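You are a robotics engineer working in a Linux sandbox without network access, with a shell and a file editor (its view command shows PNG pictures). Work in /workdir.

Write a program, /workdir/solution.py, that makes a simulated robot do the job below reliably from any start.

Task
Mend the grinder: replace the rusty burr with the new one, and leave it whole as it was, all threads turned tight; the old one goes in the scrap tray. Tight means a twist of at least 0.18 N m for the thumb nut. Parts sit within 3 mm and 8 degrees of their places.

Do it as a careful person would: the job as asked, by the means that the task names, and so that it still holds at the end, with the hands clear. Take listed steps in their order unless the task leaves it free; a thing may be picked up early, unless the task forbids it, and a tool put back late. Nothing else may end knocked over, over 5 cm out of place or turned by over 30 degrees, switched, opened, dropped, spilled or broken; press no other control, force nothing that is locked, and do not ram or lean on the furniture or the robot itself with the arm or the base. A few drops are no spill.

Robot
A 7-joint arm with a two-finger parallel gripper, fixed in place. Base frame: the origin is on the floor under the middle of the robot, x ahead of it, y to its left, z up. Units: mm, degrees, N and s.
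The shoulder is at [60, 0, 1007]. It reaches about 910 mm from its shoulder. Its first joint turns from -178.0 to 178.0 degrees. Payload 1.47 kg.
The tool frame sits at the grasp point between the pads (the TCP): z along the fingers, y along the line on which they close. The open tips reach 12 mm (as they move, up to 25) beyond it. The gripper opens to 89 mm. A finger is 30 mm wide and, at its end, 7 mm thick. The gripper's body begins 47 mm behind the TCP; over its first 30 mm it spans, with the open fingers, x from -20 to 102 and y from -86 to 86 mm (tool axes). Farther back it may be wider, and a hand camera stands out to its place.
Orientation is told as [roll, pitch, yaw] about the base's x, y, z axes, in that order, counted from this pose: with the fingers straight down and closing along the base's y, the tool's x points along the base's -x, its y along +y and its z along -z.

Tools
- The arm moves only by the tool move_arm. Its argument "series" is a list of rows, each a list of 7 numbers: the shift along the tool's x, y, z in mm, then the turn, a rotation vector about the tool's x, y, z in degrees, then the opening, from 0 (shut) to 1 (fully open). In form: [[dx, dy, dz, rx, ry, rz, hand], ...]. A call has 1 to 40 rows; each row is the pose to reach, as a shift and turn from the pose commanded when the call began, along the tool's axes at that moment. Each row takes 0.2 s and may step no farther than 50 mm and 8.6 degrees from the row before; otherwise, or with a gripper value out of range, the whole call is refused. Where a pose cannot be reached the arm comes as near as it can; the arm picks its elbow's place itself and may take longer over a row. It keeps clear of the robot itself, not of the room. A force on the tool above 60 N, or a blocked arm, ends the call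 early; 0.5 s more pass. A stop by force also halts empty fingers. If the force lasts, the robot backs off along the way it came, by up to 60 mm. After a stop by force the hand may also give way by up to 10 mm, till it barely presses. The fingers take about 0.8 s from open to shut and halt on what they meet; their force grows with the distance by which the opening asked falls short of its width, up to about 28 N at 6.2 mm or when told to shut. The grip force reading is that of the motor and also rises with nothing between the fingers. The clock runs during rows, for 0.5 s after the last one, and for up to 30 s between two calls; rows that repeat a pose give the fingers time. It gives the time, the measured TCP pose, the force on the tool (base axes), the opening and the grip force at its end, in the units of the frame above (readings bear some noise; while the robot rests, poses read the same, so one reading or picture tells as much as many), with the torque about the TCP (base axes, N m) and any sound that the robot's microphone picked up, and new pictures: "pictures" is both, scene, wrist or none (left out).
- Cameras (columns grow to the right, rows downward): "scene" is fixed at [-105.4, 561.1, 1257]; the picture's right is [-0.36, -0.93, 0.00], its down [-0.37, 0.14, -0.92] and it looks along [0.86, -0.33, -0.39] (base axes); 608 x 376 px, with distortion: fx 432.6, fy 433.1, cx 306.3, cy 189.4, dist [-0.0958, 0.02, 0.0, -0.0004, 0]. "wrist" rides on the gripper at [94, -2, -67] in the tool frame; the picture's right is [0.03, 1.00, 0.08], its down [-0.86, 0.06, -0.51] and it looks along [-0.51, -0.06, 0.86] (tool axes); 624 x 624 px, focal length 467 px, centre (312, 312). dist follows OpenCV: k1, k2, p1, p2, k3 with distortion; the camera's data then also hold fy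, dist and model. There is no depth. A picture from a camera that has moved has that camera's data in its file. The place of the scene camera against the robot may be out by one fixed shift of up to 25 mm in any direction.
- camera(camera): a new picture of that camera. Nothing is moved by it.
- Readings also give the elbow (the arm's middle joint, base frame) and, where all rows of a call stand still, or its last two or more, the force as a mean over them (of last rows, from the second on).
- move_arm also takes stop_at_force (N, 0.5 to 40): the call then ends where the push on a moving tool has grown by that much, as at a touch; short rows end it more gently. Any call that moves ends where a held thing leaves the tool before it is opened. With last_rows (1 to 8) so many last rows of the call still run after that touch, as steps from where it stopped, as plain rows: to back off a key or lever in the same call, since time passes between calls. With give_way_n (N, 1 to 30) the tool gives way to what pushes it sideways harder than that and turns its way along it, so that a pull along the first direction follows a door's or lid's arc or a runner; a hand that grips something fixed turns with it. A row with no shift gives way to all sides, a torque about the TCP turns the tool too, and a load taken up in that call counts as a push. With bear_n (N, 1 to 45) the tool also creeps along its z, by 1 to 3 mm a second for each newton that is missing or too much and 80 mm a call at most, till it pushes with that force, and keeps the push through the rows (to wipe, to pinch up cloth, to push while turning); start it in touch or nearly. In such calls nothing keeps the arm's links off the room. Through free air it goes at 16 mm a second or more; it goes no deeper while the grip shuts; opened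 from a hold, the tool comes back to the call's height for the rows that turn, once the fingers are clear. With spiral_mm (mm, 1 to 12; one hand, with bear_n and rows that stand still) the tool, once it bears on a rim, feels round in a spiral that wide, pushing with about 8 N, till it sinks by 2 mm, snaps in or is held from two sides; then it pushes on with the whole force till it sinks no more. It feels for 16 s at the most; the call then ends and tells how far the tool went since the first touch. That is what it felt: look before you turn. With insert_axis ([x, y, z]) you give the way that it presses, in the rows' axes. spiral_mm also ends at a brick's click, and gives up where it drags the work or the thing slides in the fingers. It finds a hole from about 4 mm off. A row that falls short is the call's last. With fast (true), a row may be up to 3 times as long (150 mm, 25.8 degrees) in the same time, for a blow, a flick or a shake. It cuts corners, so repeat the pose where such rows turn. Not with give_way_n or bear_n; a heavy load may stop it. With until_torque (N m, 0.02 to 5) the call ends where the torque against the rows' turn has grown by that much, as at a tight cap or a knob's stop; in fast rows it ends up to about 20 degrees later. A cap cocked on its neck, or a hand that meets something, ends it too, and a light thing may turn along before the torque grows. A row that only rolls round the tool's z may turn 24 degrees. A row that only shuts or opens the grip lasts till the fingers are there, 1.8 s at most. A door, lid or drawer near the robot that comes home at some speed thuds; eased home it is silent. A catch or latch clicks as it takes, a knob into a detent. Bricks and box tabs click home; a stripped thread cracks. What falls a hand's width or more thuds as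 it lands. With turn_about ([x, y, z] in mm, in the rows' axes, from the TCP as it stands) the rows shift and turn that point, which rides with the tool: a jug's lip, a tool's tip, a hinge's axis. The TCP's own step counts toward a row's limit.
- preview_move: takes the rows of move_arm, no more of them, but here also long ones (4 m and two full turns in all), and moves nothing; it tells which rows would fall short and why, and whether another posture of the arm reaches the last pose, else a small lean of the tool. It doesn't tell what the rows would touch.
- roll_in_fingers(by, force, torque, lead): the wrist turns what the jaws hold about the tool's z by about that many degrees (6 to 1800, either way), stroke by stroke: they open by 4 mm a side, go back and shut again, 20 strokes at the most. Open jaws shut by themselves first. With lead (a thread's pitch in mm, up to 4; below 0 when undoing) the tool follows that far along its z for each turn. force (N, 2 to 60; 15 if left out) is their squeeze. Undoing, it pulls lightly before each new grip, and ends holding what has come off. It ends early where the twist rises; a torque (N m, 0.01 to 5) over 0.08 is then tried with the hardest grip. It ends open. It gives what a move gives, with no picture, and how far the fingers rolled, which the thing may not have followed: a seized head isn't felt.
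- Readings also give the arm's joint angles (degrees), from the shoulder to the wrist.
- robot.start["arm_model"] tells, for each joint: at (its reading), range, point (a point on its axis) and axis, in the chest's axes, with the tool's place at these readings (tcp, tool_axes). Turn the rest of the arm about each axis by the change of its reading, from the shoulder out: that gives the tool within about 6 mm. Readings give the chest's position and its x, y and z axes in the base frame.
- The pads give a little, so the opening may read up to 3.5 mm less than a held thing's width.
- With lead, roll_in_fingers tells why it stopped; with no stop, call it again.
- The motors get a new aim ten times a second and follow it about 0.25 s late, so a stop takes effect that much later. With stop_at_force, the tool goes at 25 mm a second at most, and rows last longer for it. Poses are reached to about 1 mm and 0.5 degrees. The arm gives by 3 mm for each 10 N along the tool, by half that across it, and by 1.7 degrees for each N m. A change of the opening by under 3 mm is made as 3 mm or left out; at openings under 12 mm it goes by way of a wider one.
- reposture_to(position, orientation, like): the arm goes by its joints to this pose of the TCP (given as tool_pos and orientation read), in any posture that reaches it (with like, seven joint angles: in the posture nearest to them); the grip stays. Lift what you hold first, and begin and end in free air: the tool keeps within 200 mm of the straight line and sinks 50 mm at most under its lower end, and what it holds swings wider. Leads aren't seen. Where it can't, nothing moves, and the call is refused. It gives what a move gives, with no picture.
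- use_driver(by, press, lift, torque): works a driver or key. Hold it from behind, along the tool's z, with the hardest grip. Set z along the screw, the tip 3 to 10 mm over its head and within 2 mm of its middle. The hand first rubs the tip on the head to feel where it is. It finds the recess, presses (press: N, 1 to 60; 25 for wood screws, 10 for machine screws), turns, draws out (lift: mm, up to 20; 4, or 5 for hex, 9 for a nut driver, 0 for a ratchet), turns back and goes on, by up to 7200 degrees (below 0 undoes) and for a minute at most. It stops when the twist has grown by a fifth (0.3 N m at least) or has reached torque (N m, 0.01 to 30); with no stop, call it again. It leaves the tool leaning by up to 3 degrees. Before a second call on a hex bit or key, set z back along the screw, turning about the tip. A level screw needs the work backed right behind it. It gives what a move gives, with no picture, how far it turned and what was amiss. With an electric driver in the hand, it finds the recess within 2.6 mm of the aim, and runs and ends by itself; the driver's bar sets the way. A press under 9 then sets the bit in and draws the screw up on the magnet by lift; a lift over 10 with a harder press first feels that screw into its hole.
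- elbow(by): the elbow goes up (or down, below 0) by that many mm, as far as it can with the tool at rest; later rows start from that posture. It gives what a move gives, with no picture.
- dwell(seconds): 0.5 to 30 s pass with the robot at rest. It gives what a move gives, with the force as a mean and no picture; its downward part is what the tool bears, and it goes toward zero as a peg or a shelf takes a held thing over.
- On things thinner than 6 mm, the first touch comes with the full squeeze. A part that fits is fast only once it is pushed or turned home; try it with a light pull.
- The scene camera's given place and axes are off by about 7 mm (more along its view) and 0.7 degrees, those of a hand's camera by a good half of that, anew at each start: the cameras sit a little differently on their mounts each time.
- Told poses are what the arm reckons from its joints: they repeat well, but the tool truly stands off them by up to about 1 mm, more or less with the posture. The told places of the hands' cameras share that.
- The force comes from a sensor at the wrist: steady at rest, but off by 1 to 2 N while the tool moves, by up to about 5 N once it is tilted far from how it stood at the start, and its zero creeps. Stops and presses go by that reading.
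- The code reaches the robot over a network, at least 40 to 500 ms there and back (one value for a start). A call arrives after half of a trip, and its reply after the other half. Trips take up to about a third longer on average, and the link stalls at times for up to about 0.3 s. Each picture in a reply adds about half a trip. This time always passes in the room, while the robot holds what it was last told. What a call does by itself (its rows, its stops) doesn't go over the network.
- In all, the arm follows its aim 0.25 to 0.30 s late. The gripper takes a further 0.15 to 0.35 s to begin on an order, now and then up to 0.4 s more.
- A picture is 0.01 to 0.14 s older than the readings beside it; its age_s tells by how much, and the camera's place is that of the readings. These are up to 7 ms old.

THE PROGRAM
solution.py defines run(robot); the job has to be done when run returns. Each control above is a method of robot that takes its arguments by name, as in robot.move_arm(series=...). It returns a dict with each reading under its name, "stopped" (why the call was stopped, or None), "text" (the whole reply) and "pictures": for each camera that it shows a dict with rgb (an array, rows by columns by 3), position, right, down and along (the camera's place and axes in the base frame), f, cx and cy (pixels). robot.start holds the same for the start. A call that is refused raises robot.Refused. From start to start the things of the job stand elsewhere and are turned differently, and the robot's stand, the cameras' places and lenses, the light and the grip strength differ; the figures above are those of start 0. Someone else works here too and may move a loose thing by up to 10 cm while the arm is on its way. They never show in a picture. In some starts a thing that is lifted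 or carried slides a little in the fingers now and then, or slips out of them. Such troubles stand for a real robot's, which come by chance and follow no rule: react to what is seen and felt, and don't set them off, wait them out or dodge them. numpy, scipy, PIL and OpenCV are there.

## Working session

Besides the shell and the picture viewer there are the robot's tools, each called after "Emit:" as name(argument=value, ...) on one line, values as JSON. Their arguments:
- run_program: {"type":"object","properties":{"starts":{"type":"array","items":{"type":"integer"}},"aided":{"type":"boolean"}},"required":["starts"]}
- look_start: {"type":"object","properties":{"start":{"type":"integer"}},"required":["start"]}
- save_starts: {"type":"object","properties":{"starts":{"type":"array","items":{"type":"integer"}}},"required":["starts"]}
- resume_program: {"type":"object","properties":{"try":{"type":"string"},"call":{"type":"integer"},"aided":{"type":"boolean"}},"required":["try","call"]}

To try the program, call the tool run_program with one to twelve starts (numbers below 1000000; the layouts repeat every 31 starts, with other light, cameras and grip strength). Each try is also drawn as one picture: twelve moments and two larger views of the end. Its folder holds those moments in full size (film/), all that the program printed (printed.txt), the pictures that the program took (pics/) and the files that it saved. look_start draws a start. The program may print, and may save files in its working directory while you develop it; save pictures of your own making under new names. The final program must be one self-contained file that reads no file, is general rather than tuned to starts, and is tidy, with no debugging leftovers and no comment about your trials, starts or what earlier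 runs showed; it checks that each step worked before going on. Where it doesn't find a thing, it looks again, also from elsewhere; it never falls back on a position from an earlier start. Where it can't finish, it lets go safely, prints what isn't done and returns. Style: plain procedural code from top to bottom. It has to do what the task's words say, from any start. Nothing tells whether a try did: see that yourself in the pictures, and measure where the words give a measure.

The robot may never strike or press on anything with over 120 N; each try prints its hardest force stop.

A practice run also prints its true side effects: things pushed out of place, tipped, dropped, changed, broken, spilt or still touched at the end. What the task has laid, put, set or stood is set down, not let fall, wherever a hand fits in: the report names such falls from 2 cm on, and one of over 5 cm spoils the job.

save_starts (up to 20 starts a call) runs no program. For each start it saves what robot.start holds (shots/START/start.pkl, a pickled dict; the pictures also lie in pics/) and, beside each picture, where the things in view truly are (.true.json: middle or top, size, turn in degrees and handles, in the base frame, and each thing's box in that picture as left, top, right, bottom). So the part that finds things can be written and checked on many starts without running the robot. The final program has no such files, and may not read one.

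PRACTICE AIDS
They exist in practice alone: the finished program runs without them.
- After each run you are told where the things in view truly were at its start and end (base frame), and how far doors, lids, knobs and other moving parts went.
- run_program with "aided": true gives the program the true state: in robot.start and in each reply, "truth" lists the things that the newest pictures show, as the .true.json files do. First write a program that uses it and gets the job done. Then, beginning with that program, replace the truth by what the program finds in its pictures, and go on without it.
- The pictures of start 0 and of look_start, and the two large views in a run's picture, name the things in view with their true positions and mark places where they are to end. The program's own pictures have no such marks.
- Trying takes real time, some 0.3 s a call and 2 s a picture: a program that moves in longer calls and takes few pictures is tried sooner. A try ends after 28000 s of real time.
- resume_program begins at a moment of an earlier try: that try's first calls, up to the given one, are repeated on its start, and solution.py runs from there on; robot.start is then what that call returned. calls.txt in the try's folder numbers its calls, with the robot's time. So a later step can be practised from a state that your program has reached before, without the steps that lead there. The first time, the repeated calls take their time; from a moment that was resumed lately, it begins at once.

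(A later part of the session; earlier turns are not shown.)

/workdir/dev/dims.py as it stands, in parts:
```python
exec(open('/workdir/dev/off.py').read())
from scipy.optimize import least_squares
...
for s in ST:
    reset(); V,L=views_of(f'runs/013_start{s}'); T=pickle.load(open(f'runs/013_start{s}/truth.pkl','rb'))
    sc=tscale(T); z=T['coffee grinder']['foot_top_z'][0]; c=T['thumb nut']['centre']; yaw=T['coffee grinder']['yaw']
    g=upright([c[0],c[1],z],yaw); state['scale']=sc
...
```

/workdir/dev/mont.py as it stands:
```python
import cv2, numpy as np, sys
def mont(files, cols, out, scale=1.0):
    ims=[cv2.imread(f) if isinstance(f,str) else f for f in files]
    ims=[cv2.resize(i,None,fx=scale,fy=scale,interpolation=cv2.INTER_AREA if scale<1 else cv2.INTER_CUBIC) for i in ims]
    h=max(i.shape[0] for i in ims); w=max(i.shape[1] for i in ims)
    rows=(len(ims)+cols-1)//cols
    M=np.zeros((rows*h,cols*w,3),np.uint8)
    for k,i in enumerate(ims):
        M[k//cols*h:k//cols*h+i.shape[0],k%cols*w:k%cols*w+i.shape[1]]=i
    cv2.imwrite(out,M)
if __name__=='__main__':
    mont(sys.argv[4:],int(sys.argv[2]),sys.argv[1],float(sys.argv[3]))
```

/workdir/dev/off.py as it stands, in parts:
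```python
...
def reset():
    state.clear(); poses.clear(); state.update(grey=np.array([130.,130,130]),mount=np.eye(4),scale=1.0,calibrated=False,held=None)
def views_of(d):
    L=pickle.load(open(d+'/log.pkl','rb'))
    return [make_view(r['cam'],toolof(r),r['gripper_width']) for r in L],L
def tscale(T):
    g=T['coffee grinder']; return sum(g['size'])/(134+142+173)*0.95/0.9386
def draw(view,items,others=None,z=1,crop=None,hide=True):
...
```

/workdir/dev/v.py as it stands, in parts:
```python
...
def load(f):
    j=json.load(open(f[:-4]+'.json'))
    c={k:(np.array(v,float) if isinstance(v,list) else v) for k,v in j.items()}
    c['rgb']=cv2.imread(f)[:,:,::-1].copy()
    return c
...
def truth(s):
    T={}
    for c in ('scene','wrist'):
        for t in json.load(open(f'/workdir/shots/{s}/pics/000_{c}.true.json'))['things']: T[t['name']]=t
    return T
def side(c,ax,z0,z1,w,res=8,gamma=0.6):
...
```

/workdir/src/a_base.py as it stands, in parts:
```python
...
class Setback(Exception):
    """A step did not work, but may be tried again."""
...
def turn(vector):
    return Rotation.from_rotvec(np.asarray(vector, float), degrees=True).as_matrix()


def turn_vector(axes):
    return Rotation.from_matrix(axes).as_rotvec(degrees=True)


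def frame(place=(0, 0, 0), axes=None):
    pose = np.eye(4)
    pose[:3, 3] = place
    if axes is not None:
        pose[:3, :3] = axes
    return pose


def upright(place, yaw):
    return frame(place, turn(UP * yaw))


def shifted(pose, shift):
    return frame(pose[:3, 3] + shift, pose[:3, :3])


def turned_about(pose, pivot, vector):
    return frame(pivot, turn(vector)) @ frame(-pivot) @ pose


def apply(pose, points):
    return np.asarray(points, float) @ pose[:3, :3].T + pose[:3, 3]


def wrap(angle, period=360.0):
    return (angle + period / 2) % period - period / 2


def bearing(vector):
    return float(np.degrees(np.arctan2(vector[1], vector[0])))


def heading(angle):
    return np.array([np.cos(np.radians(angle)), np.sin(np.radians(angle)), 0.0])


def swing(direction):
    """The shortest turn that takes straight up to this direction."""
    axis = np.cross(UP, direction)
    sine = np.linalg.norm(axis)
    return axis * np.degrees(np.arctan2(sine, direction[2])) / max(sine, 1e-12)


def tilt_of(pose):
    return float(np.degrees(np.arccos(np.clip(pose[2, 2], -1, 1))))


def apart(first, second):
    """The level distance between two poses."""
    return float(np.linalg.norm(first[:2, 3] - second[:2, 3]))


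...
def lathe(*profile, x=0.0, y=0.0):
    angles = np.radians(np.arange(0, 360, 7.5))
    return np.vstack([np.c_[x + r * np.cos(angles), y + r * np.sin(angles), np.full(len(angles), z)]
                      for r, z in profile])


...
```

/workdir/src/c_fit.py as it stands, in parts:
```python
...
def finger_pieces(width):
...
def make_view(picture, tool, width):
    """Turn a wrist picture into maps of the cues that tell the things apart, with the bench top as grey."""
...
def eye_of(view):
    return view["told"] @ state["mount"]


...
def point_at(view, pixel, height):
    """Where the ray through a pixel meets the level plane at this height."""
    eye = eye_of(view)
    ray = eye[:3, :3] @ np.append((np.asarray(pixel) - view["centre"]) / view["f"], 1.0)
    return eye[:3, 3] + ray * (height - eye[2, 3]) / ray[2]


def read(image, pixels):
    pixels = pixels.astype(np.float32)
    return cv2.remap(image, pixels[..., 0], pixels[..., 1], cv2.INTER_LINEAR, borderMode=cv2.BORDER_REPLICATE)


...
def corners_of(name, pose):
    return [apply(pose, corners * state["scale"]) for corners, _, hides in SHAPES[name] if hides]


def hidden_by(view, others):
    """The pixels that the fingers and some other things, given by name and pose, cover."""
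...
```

View /tmp/m.png

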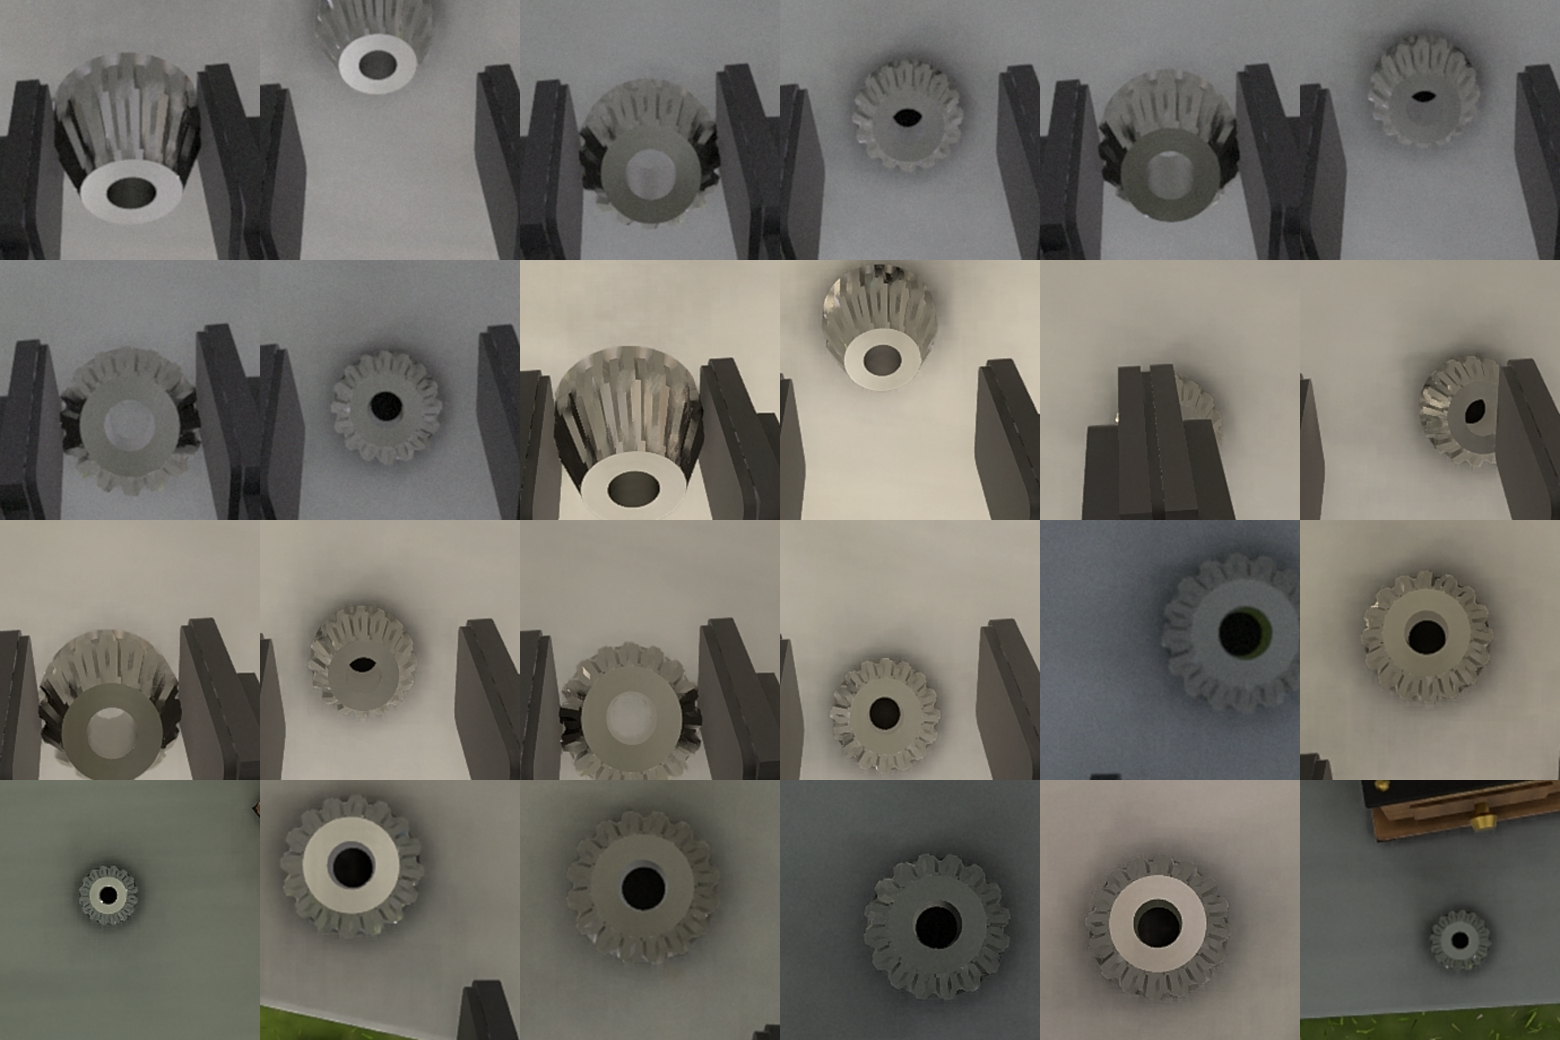

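```bash
cd /workdir && cat > src/b_shapes.py <<'E'
def raised(shape, height):
    return [(corners + UP * height, cue, hides) for corners, cue, hides in shape]


# A shape is a list of convex pieces from the bottom up: (corners, the cue that marks its edge, whether it hides).
CRANK_ARM = [(9, 0, 5), (27, 7.5, 5), (58, -7.5, 5), (78, 0, 5)]
BURR = lathe((18, 0), (18.2, 8), (11.5, 26))
SHAPES = {
    "grinder": [(box((-67, 67), (-67, 67), (0, 10)), None, True),
                (box((-61.3, 61.3), (-61.3, 61.3), (75, 78)), "dark", True)]
    + [(lathe((3, 78), (2.2, 80), (0.5, 81), x=x, y=y), "brass", True) for x in (-51, 51) for y in (-51, 51)]
    + [(lathe((4.6, 80), (4.6, 156), (2.6, SHAFT_TOP)), None, True)],
    "rusty burr": [(BURR, "red", True)],
    "new burr": [(BURR, "any", True), (lathe((5.5, 0)), "dark", False),
                 (lathe((5.5, 26)), "any", False), (lathe((11.5, 26)), "any", False)],
    "hopper": [(lathe((25, 0), (25, 23)), "green", True), (lathe((25, 23), (48, 51)), "green", True),
               (lathe((42.9, 51.9)), "shade", False), (box((-40, 40), (-3, 3), (46, 51)), "not green", True),
               (lathe((10.4, 40), (10.4, 66)), "not green", True)],
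    "crank": [(rod(a, b, 3.4), "dark", True) for a, b in zip(CRANK_ARM, CRANK_ARM[1:])]
    + [(rod(joint, joint, 3.6), None, True) for joint in CRANK_ARM[1:3]]
    + [(lathe((10.4, 0), (10.4, 10)), "dark", True), (lathe((8, 2), (8, 9), x=84), "dark", True),
       (lathe((7, 9), (12.7, 27), (12.2, 35), (6, 42), x=84), "red", True)],
    "thumb nut": [(lathe((9, 0), (13, 5), (13, 17), (4.7, 25)), "brass", True)],
    "tray": [(box((-59, 59), (-46, 46), (23, 24)), "any", True)],
}
SHAPES["grinder with hopper"] = SHAPES["grinder"][:-1] + raised(SHAPES["hopper"][:3], 80)
SEATS = {"rusty burr": 80.0, "new burr": 80.0, "hopper": 80.0, "crank": 146.0, "thumb nut": 156.0}
# The patch of colour by which a thing is spotted: its middle on the thing, and its least and greatest size.
PATCHES = {"grinder": ((0, 0, 78), 140, 230), "rusty burr": ((0, 0, 9), 25, 55), "new burr": ((0, 0, 9), 28, 65),
           "hopper": ((0, 0, 45), 75, 120), "crank": ((84, 0, 28), 18, 45), "thumb nut": ((0, 0, 12), 18, 38),
           "tray": ((0, 0, 18), 120, 200)}
# The turns by which a part may lie tipped over.
TIPPED = {"rusty burr": [(0, 100, 0), (0, 180, 0)], "new burr": [(0, 100, 0), (0, 180, 0)],
          "hopper": [(0, 67, 0), (0, 160, 0)], "crank": [(85, 0, 0), (-85, 0, 0)],
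          "thumb nut": [(0, 90, 0), (0, 135, 0)]}


E
cat > src/d_move.py <<'E'
# ---------------------------------------------------------------- moving the arm

def hand_at(place, twist=0.0, lean=(0, 0, 0)):
    """A tool pose. With no twist and no lean the fingers point down and the camera is on the far side."""
    yaw = bearing(place - SHOULDER) + twist
    return frame(place, turn(lean) @ turn(UP * yaw) @ np.diag([1.0, -1.0, -1.0]))


def twist_of(tool):
    ahead = turn(-swing(-tool[:3, 2])) @ tool[:3, 0]
    return wrap(bearing(ahead) - bearing(tool[:3, 3] - SHOULDER))


def overreach(tool):
    wrist = tool[:3, 3] - WRIST_BEHIND * tool[:3, 2] - SHOULDER
    along = wrist @ tool[:3, 2]
    return float(np.hypot(along, np.sqrt(wrist @ wrist - along ** 2) - WRIST_ASIDE)) - ARM_SPAN


def within_reach(tool):
    """Lean the tool about its tips as far as the arm needs to get there."""
    pivot, axis = apply(tool, (0, 0, 22)), heading(bearing(tool[:3, 3] - SHOULDER) - 90)
    for _ in range(100):
        if overreach(tool) <= 0:
            break
        tool = turned_about(tool, pivot, 0.4 * axis)
    return tool


def note(reply):
    """Keep the readings of a reply, and notice when the held part is gone."""
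    axes = Rotation.from_euler("xyz", reply["orientation"], degrees=True).as_matrix() @ np.diag([-1.0, 1.0, -1.0])
    state.update(tool=frame(reply["tool_pos"], axes), width=reply["gripper_width"], reply=reply)
    name = state["held"]
    if name:
        poses[name] = state["tool"] @ state["hold"]
        if "left the tool" in str(reply["stopped"]) or state["width"] < 4:
            state["held"] = None
            raise Setback(f"the {name} slipped out of the fingers")
    return reply


def send(robot, path, **options):
    steps = [np.linalg.inv(state["tool"]) @ pose for pose in path]
    rows = [[*map(float, step[:3, 3]), *map(float, turn_vector(step[:3, :3])), state["opening"] / FULL_OPENING]
            for step in steps]
    return note(robot.move_arm(series=rows, **options))


def set_opening(robot, opening):
    state["opening"] = float(min(opening, FULL_OPENING))
    send(robot, [state["tool"]] * 2)


def course(start, target, pace):
    """Tool poses from start to target, a row apart, that never twist through the wrist's dead angle."""
    ends = [np.concatenate([tool[:3, 3], [twist_of(tool)], swing(-tool[:3, 2])]) for tool in (start, target)]
    change = ends[1] - ends[0]
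    swept = abs(change[3] + wrap(bearing(target[:3, 3] - SHOULDER) - bearing(start[:3, 3] - SHOULDER)))
    count = int(np.ceil(1.35 * max(np.linalg.norm(change[:3]) / pace, np.hypot(swept, np.linalg.norm(change[4:])) / 8)))
    while True:
        shares = np.linspace(0, 1, max(count, 1) + 1)[1:]
        shares -= 0.055 * np.sin(2 * np.pi * shares)
        path = [within_reach(hand_at(row[:3], row[3], row[4:])) for row in ends[0] + shares[:, None] * change]
        steps = [np.linalg.inv(a) @ b for a, b in zip([start] + path, path)]
        if count > 200 or max(np.linalg.norm(turn_vector(step[:3, :3])) for step in steps) < 8.4:
            return path
        count += 2


def glide(robot, target, pace, **options):
    """Go straight for a pose, in as many calls as it takes; return why the arm stopped early, if it did."""
    for _ in range(8):
        path = course(state["tool"], target, pace)
        turns = [np.linalg.norm(turn_vector(state["tool"][:3, :3].T @ pose[:3, :3])) for pose in path]
        count = next((k for k, angle in enumerate(turns) if k == 40 or angle > 160), len(path))
        stopped = send(robot, path[:count], **options)["stopped"]
        if stopped or count == len(path):
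            return stopped
    return "the arm does not get on"


def unwind(robot, target):
    """Go to a pose by the joints, into the plain posture with the elbow up; tell whether that was possible."""
    angles = Rotation.from_matrix(target[:3, :3] @ np.diag([-1.0, 1.0, -1.0])).as_euler("xyz", degrees=True)
    like = [bearing(target[:3, 3] - SHOULDER), 10, 0, 80, 0, 70, -twist_of(target)]
    try:
        note(robot.reposture_to(position=target[:3, 3].tolist(), orientation=angles.tolist(), like=like))
    except robot.Refused:
        return False
    return True


def miss(target):
    """How far the tips are from where this pose wants them, with a degree counted as a millimetre."""
    step = np.linalg.inv(state["tool"]) @ within_reach(target)
    return max(np.linalg.norm(apply(step, (0, 0, 25)) - (0, 0, 25)), np.linalg.norm(turn_vector(step[:3, :3])))


def move(robot, target, within=2.5):
    """Move through free air and check the arrival."""
    for _ in range(3):
        if miss(target) <= within:
            return
        stopped = glide(robot, target, 32 if state["held"] else 45)
        if stopped:
            raise Setback(f"the arm was stopped: {stopped}")
    if miss(target) > 6:
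        raise Setback("the arm fell short of a pose")


def feel(robot, target, force, pace=4.0):
    """Creep toward a pose; tell whether the tool met this force on the way."""
    return bool(glide(robot, target, pace, stop_at_force=force))


def posts(without=()):
    """All that stands on the bench, as upright cylinders: rows of x, y, radius and top."""
    rows = list(state["paper"])
    for name, pose in poses.items():
        if name != state["held"] and name not in without:
            for corners in corners_of(name, pose):
                middle, radius = cv2.minEnclosingCircle(corners[:, :2].astype(np.float32))
                rows.append([*middle, radius, corners[:, 2].max()])
    return np.array(rows).reshape(-1, 4)


def hand_points(width):
    """Points all over the hand and what it holds, in the tool's frame."""
    pieces = finger_pieces(width) + [box((-38, 38), (-60, 60), (-77, -120)), box((70, 122), (-45, 45), (-48, -100))]
    points = [a + share * (b - a) for corners in pieces for k, a in enumerate(corners) for b in corners[k:]
              for share in (0.33, 0.67)]
    held = corners_of(state["held"], state["hold"]) if state["held"] else []
    return np.vstack([points, *[corners[::3] for corners in held]])


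def want_of_room(points, obstacles, margin):
    """How far these points would have to rise to clear the obstacles by this margin."""
    near = np.linalg.norm(points[:, None, :2] - obstacles[:, :2], axis=2) < obstacles[:, 2] + margin
    return float(np.max((obstacles[:, 3] + margin - points[:, None, 2])[near], initial=0.0))


def travel(robot, target, within=2.5):
    """Move to a pose, over whatever stands in the way."""
    start, points, obstacles = state["tool"], hand_points(state["width"]), posts()
    path = course(start, target, 15)
    wants = [want_of_room(apply(pose, points), obstacles, 12) for pose in path]
    if max(wants) > 0 and (apart(start, target) > 8 or abs(twist_of(start) - twist_of(target)) > 8):
        height = max(pose[2, 3] + want for pose, want in zip(path, wants) if want > 0)
        for end in (start, target):
            move(robot, shifted(end, UP * max(height - end[2, 3], 0.0)))
    move(robot, target, within)


E
cat > src/e_find.py <<'E'
# ---------------------------------------------------------------- finding things

def take_view(robot):
    reply = send(robot, [state["tool"]], pictures="wrist")
    return make_view(reply["pictures"]["wrist"], state["tool"], state["width"])


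def looking_down(place, distance):
    """The tool pose from which the camera looks straight down on a place."""
    outward = heading(bearing(place - SHOULDER))
    eye = frame(place + UP * distance, np.column_stack([np.cross(outward, UP), -outward, -UP]))
    return eye @ np.linalg.inv(state["bracket"] @ state["mount"])


def look_down(robot, place, distance):
    tool = looking_down(place, distance)
    travel(robot, shifted(tool, UP * want_of_room(apply(tool, hand_points(state["width"])), posts(), 20)))
    return take_view(robot)


def sweep(robot):
    """Pictures from above of all that the arm can reach, beginning where the scene camera looks."""
    scene = robot.start["pictures"]["scene"]
    aim = np.array(scene["position"]) + 900 * np.array(scene["along"])
    first = state.setdefault("bench bearing", bearing(aim - SHOULDER))
    for radius in (550, 700):
        for step in (0, -30, 30, 60, -60, -90, 90, 120, -120):
            angle = np.clip(first + step, -165, 165)
            tool = looking_down(SHOULDER + radius * heading(angle), 280)
            if state["held"] or not unwind(robot, within_reach(tool)):
                move(robot, tool)
            yield take_view(robot)


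def texture(view):
    """Maps of how light, how coloured and how rough the picture is."""
    sharp, soft = view["colour"].mean(2), cv2.GaussianBlur(view["colour"], (0, 0), 2)
    light = soft.mean(2) + 0.02
    rough = cv2.GaussianBlur(np.abs(sharp - cv2.GaussianBlur(sharp, (0, 0), 3)), (0, 0), 2)
    return light, np.ptp(soft, axis=2) / light, rough / light


def patches(view, name):
    """Circles round the patches of the picture that have this thing's colour: (middle, radius) in pixels."""
    cues = view["cues"]
    if name in ("new burr", "tray"):
        _, tint, rough = texture(view)
        mask = (rough > 0.02) & ~ndimage.binary_dilation(ndimage.binary_opening(tint > 0.3, iterations=3), iterations=8)
    else:
        mask = {"grinder": cues["dark"] > -0.45, "hopper": cues["green"] > 0.2,
                "thumb nut": (cues["brass"] > 0.45) & (cues["red"] > 0.08),
                "crank": (cues["red"] > 0.35) & (cues["brass"] < 0.35), "rusty burr": cues["red"] > 0.25}[name]
    mask = (mask & (hidden_by(view, {}) == 0)).astype(np.uint8)
    mask = cv2.morphologyEx(cv2.medianBlur(mask, 3), cv2.MORPH_CLOSE, np.ones((9, 9), np.uint8))
    contours, _ = cv2.findContours(mask, cv2.RETR_LIST, cv2.CHAIN_APPROX_NONE)
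    return [cv2.minEnclosingCircle(contour) for contour in contours if len(contour) > 30]


def floor_at(place):
    """The height of what a loose part would lie on here: the grinder's plate, the tray or the bench."""
    for name, half, height in (("grinder", (61, 61), 79), ("tray", (57, 44), 4)):
        if name in poses and np.all(np.abs(apply(np.linalg.inv(poses[name]), place)[:2]) < np.array(half) * state["scale"]):
            return state["bench"] + height * state["scale"]
    return state["bench"]


def seat_of(name, yaw):
    return upright(poses["grinder"][:3, 3] + UP * SEATS[name] * state["scale"], yaw)


def on_shaft(pose):
    return apart(pose, poses["grinder"]) < 6 and tilt_of(pose) < 20 and pose[2, 3] > state["bench"] + 50


def above(name, pose):
    """The other things that may hide this one from the camera."""
    return {other: place for other, place in poses.items() if other != name and place[2, 3] > pose[2, 3] + 10}


def refit(name, guess, views, doubt):
    """Fit a resting thing that may be off the guess by about this many millimetres."""
    if name in SEATS and on_shaft(guess):
        tilt = 5 if name == "crank" else 0
        slack = (1, 1, doubt, tilt, tilt, 4 * doubt)
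    elif tilt_of(guess) > 20:
        slack = (doubt, doubt, 1, 6, 6, 4 * doubt)
    else:
        slack = (doubt, doubt, 0, 0, 0, 4 * doubt)
    distance = np.linalg.norm(eye_of(views[-1])[:3, 3] - guess[:3, 3])
    reach = max(6, round(doubt * views[-1]["f"][0] / distance))
    return fit(name, guess, views, slack, above(name, guess), (reach, max(reach // 2, 4), 3))


def guesses(name, view):
    """Poses in which a thing may rest, given the patches of its colour."""
    anchor, least, most = PATCHES[name]
    yaws = range(0, 360, 30)
    for middle, radius in patches(view, name):
        for floor in state["bench"] + np.array([0, 4, 79] if name in SEATS else [0]) * state["scale"]:
            spot = point_at(view, middle, floor + anchor[2] * state["scale"])
            size = 2 * radius * (spot - eye_of(view)[:3, 3]) @ eye_of(view)[:3, 2] / view["f"][0]
            if not least < size / state["scale"] < most or (name in SEATS and abs(floor_at(spot) - floor) > 1):
                continue
            for tipping in [(0, 0, 0)] + TIPPED.get(name, []):
                count = {"grinder": 3, "tray": 6, "crank": 12, "hopper": 6}.get(name, 1) if not any(tipping) else 12
                for yaw in yaws[:count]:
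                    pose = frame(axes=turn(UP * yaw) @ turn(tipping))
                    pose[2, 3] = floor - (np.vstack(corners_of(name, pose))[:, 2].min() if any(tipping) else 0.0)
                    mark = apply(pose, np.array(anchor) * state["scale"])
                    yield shifted(pose, point_at(view, middle, mark[2]) - mark)


def spot(name, view):
    """Search a whole picture for a thing; keep its pose and tell whether it was there."""
    fits = [refit(name, guess, [view], 8) for guess in guesses(name, view)]
    fits = [(quality - 0.05 * (tilt_of(pose) > 20), pose) for pose, quality in fits]
    quality, pose = max(fits, key=lambda found: found[0], default=(0.0, None))
    if quality >= SURE[name]:
        poses[name] = pose
    return quality >= SURE[name]


E
cat >> src/b_shapes.py <<'E'
SURE = {"grinder": 0.5, "rusty burr": 0.45, "new burr": 0.35, "hopper": 0.45, "crank": 0.4, "thumb nut": 0.5, "tray": 0.4}


E
cat > dev/t1.py <<'E'
exec(open('/workdir/dev/off.py').read())
ST=[0,1,2,3,4,5,6,9,13,15,22,27]
CAL={}
for s in ST:
    reset(); V,L=views_of(f'runs/013_start{s}'); T=pickle.load(open(f'runs/013_start{s}/truth.pkl','rb'))
    sc=tscale(T); z=T['coffee grinder']['foot_top_z'][0]; c=T['thumb nut']['centre']; yaw=T['coffee grinder']['yaw']
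    t0=time.time(); out=[]
    for vi in (1,2,3):
        view=V[vi]
        for middle,radius in patches(view,'hopper'):
            depth=48*view['f'][0]/radius
            if 200<depth<900:
                foot=apply(eye_of(view),np.append((middle-view['centre'])/view['f'],1)*depth)-UP*131
                best=max([fit('grinder with hopper',upright(foot,y),[view],(20,20,30,0,0,20),reaches=(20,10,5,3)) for y in (0,30,60)],key=lambda f:f[1])
                out.append((vi,round(best[1],2),np.round(best[0][:3,3]-[c[0],c[1],z]).tolist()))
    print(s,round(time.time()-t0,1),out)
    g=upright([c[0],c[1],z],yaw); state['scale']=sc
    oth={'crank':g@frame(UP*146*sc),'thumb nut':g@frame(UP*156*sc)}
    p,q=fit('grinder with hopper',g,V[4:9],(10,10,10,0,0,5),oth,(25,12),.03,(5,5,5,.6,.6,.6)); state['calibrated']=True
    p,q=fit('grinder with hopper',p,V[4:9],(10,10,10,0,0,5),oth,(6,3,3),.03,(5,5,5,.6,.6,.6))
    print('   ',round(sc,3),round(state['scale'],3),p[:3,3]-[c[0],c[1],z],round(q,2))
    CAL[s]=(p,state['scale'],state['mount'])
pickle.dump(CAL,open('dev/cal.pkl','wb'))
E
sed -i 's/calibrated=False,held=None)/calibrated=False,held=None,paper=[])/' dev/off.py; python3 dev/t1.py
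```

```text
0 0.1 [(1, 0.33, [-30.0, 207.0, -338.0]), (2, 0.87, [-2.0, 1.0, 15.0]), (3, 0.16, [-469.0, 480.0, -201.0])]
    1.012 1.009 [ 0.54 -0.49  1.02] 0.93
1 0.2 [(1, 0.81, [3.0, -9.0, 16.0]), (1, 0.31, [327.0, 388.0, -328.0]), (2, 0.77, [2.0, -1.0, 19.0]), (2, 0.28, [406.0, 272.0, -348.0]), (3, 0.15, [-638.0, 428.0, -377.0]), (3, 0.06, [-414.0, 466.0, -104.0])]
    1.041 1.038 [0.65 0.05 0.71] 0.89
2 0.1 [(2, 0.94, [9.0, 12.0, -38.0]), (2, 0.34, [194.0, 258.0, -262.0]), (3, 0.84, [25.0, 4.0, -39.0]), (3, 0.27, [278.0, 190.0, -256.0])]
    0.945 0.945 [-0.36  1.75 -0.01] 0.95
3 0.1 [(1, 0.91, [7.0, 15.0, -44.0]), (1, 0.91, [7.0, 15.0, -44.0]), (2, 0.92, [14.0, -1.0, -46.0])]
    0.947 0.948 [ 0.2   0.16 -0.48] 0.95
4 0.2 [(1, 0.8, [-2.0, 10.0, -7.0]), (1, 0.28, [-13.0, 89.0, -139.0]), (2, 0.92, [0.0, 1.0, -5.0]), (3, 0.86, [7.0, -6.0, -9.0]), (3, 0.12, [-536.0, 580.0, -428.0]), (3, 0.09, [-318.0, 277.0, 177.0]), (3, 0.06, [-300.0, 399.0, 29.0]), (3, 0.0, [-554.0, 802.0, -388.0])]
    0.983 0.979 [ 1.21 -0.71  0.28] 0.94
5 0.2 [(1, 0.46, [488.0, -83.0, -252.0]), (2, 0.92, [-1.0, 11.0, -46.0]), (2, 0.23, [540.0, -190.0, -244.0]), (2, 0.2, [533.0, 1.0, -424.0]), (3, 0.92, [20.0, 2.0, -42.0]), (3, 0.03, [-271.0, 117.0, 123.0])]
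    0.938 0.934 [-0.45  0.74  1.1 ] 0.94
6 0.1 [(1, 0.57, [-5.0, -10.0, 5.0]), (1, 0.39, [272.0, 108.0, -208.0]), (2, 0.84, [-3.0, -6.0, 17.0]), (2, 0.24, [329.0, 37.0, -221.0])]
    1.046 1.045 [-0.47  0.83 -0.52] 0.94
9 0.1 [(1, 0.27, [445.0, 200.0, -461.0]), (2, 0.91, [7.0, 2.0, -24.0]), (2, 0.29, [401.0, -9.0, -268.0]), (3, 0.05, [-437.0, 244.0, 156.0])]
    0.965 0.96 [ 0.08 -0.   -0.08] 0.87
13 0.1 [(2, 0.89, [-6.0, -0.0, -9.0]), (2, 0.38, [347.0, 140.0, -262.0]), (2, 0.26, [248.0, 387.0, -341.0]), (3, 0.92, [0.0, -5.0, -9.0])]
    0.996 0.993 [ 0.15 -0.21  1.39] 0.95
15 0.1 [(1, 0.42, [-20.0, 65.0, -128.0]), (1, 0.31, [380.0, 136.0, -208.0]), (2, 0.83, [-0.0, 4.0, -53.0]), (2, 0.23, [495.0, 88.0, -323.0])]
    0.929 0.928 [-0.21  0.9   0.72] 0.93
22 0.1 [(2, 0.18, [-37.0, 13.0, -123.0]), (2, 0.2, [-1.0, 56.0, -151.0]), (2, 0.28, [564.0, -78.0, -242.0]), (3, 0.91, [-2.0, 2.0, 18.0]), (3, 0.06, [-259.0, 281.0, 60.0])]
    1.048 1.044 [-0.02  0.25  0.51] 0.94
27 0.1 [(2, 0.34, [661.0, 61.0, -319.0]), (3, 0.92, [-1.0, 5.0, -46.0])]
    0.931 0.938 [-0.62  0.12 -1.12] 0.95
```

```bash
cd /workdir && cat > dev/t2.py <<'E'
exec(open('/workdir/dev/off.py').read())
ST=[0,1,2,3,4,5,6,9,13,15,22,27]
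CAL=pickle.load(open('dev/cal.pkl','rb'))
ims=[]
for s in ST:
    reset(); V,L=views_of(f'runs/013_start{s}'); T=pickle.load(open(f'runs/013_start{s}/truth.pkl','rb'))
    g,state['scale'],state['mount']=CAL[s]; state['calibrated']=True; state['bench']=g[2,3]
    poses['grinder']=g; yaw=bearing(g[:3,0])
    for n in ('hopper','crank','thumb nut'): poses[n]=seat_of(n,yaw)
    for n,tn in (('new burr','new burr'),('tray','scrap tray'),('grinder','thumb nut')):
        out=''; t0=time.time()
        for vi in [1,2,3,4]+list(range(9,len(V))):
            F=[refit(n,q,[V[vi]],8) for q in guesses(n,V[vi])]
            if F:
                p,q=max(F,key=lambda f:f[1]-0.05*(tilt_of(f[0])>20)); e=p[:2,3]-T[tn]['centre'][:2]
                out+=f' {vi}:{q:.2f}'+(f'({e[0]:.1f},{e[1]:.1f})' if np.linalg.norm(e)<20 else 'X')+('T' if tilt_of(p)>20 else '')
                if (n=='new burr' and vi==len(V)-2): ims.append(draw(V[vi],{n:p},z=2,crop=260))
                if (n=='tray' and vi==len(V)-1): ims.append(draw(V[vi],{n:p},z=1,crop=260))
        print(s,n,round(time.time()-t0,1),out)
mont(ims,6,'/tmp/m.png')
E
python3 dev/t2.py
```

```text
0 new burr 2.6  1:0.46XT 3:0.74(2.5,2.1) 4:0.81XT 9:0.80(0.8,-0.0) 10:0.54XT
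0 tray 0.5  1:0.67(-6.0,-2.7) 4:0.28X 9:0.34X 10:0.85(-2.3,-0.9)
0 grinder 0.2  1:0.61X 2:0.29(-1.6,-8.1) 3:0.18X 4:0.88(0.6,-0.8) 9:0.17(-0.7,7.8)
1 new burr 4.6  1:0.75(0.2,0.4) 2:0.63(0.6,-0.3) 3:0.71(0.6,0.1) 4:0.73(0.4,-0.0) 9:0.78XT 10:0.62(-0.0,0.1) 11:0.68XT
1 tray 0.6  1:0.58(-4.3,2.8) 2:0.76X 4:0.28X 9:0.13X 11:0.46(-1.1,-0.2)
1 grinder 0.1  1:0.85(0.3,1.2) 2:0.35X 3:0.12X 4:0.49(0.5,-14.1)
2 new burr 4.7  1:0.59XT 2:0.76(6.2,4.1)T 3:0.76(3.8,1.7)T 4:0.86(-1.9,3.2) 9:0.87(-1.7,0.5)T 10:0.57(-1.4,1.0) 11:0.25X
2 tray 0.6  1:0.46(0.5,4.8) 2:0.48(-6.1,2.6) 3:0.38X 4:0.71X 9:0.29X 11:0.72(-0.2,-0.4)
2 grinder 0.2  1:0.39X 2:0.88(0.2,2.7) 3:0.68(-11.2,0.9) 4:0.89(-0.5,1.8) 9:0.21X 11:0.20X
3 new burr 4.5  1:0.73(-8.2,-3.0)T 2:0.72(0.1,-0.0) 3:0.78(0.8,-0.3) 4:0.70(-0.8,-0.1) 9:0.96(-0.5,0.0) 10:0.18XT
3 tray 0.6  1:0.60(-1.8,-3.2) 2:0.63X 4:0.52(-0.2,2.7) 9:0.38X 10:0.56(0.5,-2.8)
3 grinder 0.1  1:0.18(9.0,-2.6) 2:0.36X 3:0.10X 4:0.91(0.2,0.0) 9:0.15(0.4,-0.7)
4 new burr 4.1  1:0.87XT 2:0.62(0.5,-1.9) 3:0.71(2.1,0.2) 4:0.58(0.2,-1.8) 9:0.79XT 10:0.58(0.2,-0.4) 11:0.41XT
4 tray 0.6  1:0.49(0.1,-0.1) 2:0.62X 3:0.94X 9:0.83X 11:0.42(1.7,-1.7)
4 grinder 0.2  1:0.84(-0.4,-0.1) 2:0.86(1.7,-0.9) 3:0.91(4.5,-0.7) 4:0.87(1.5,-1.0) 9:0.95(2.5,-2.1)
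5 new burr 3.5  1:0.64XT 2:0.90XT 3:0.63(-6.0,-1.4)T 4:0.72(-0.5,1.1) 9:0.75(-0.3,0.9) 10:0.68XT
5 tray 0.6  1:0.48(0.4,2.1) 2:0.49X 3:0.35X 4:0.15X 9:0.96X 10:0.40(-0.8,0.8)
5 grinder 0.1  2:0.93(-0.8,2.1) 3:0.16(0.4,-2.1) 4:0.48(-1.3,0.9) 9:0.12(-5.5,-2.1)
6 new burr 4.9  1:0.65XT 2:0.81XT 3:0.66(1.6,0.8) 4:0.79(-0.0,-0.7) 9:0.70(0.7,0.2) 10:0.69(0.1,0.9) 11:0.58XT
6 tray 0.6  1:0.65(-0.0,2.1) 2:0.86(3.8,3.7) 4:0.49(-3.3,-5.9) 11:0.41(-0.1,-0.1)
6 grinder 0.1  1:0.25(-2.4,-14.1) 2:0.20(8.9,0.0) 3:0.04X 4:0.88(-0.1,0.7) 9:0.23X
9 new burr 4.3  1:0.64XT 2:0.78(0.4,-0.6) 3:0.75(0.2,-0.5) 4:0.56XT 9:0.63(1.0,-0.4) 10:0.56(0.5,-0.1) 11:0.19XT
9 tray 0.6  1:0.81(1.5,1.2) 2:0.51X 3:0.30X 4:0.56X 11:0.59(1.4,-4.9)
9 grinder 0.2  1:0.19X 2:0.39(7.1,-11.6) 3:0.17X 4:0.86(0.1,-0.1)
13 new burr 4.5  1:0.63XT 2:0.75XT 3:0.66(-0.1,-0.4) 4:0.53XT 9:0.75(-0.3,0.2) 10:0.50(-0.5,0.1) 11:0.52XT
13 tray 0.5  1:0.48(-1.5,-3.1) 2:0.59(-0.4,-0.0) 3:0.52X 4:0.28X 9:0.30X 11:0.81X
13 grinder 0.2  1:0.10X 2:0.88(0.4,1.2) 3:0.31X 4:0.49(6.8,-12.4) 9:0.01X
15 new burr 3.0  1:0.64XT 2:0.76(-0.3,0.1) 3:0.81XT 4:0.80XT 9:0.91(0.1,0.5) 10:0.22XT
15 tray 0.6  1:0.75X 2:0.55X 4:0.42X 9:0.29X 10:0.49(0.2,1.7)
15 grinder 0.1  1:0.88(-1.3,3.3) 2:0.89(0.4,1.7) 3:0.07X 4:0.88(-0.0,0.8) 9:0.24X
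22 new burr 4.8  1:0.77(-1.1,-0.4) 2:0.66XT 3:0.73(-0.4,1.5) 4:0.65(0.5,1.5) 9:0.80(-0.5,0.2) 10:0.66(-0.2,0.2) 11:0.16XT
22 tray 0.7  1:0.44X 2:0.54(1.0,3.6) 3:0.33X 4:0.31X 9:0.59X 11:0.82(-0.8,0.3)
22 grinder 0.1  2:0.85(-0.7,0.3) 3:0.36(11.8,-8.0) 4:0.87(0.0,0.2)
27 new burr 5.0  1:0.90XT 2:0.83(0.4,0.4)T 3:0.82(1.8,0.9) 4:0.62XT 9:0.79XT 10:0.68(0.1,1.2) 11:0.63(-1.3,1.1)
27 tray 0.6  1:0.45X 2:0.48X 3:0.24X 4:0.56X 9:0.90(-8.3,15.3) 11:0.89X
27 grinder 0.2  1:0.36X 2:0.47X 3:0.87(-0.7,0.0) 4:0.87(-0.5,0.1)
```

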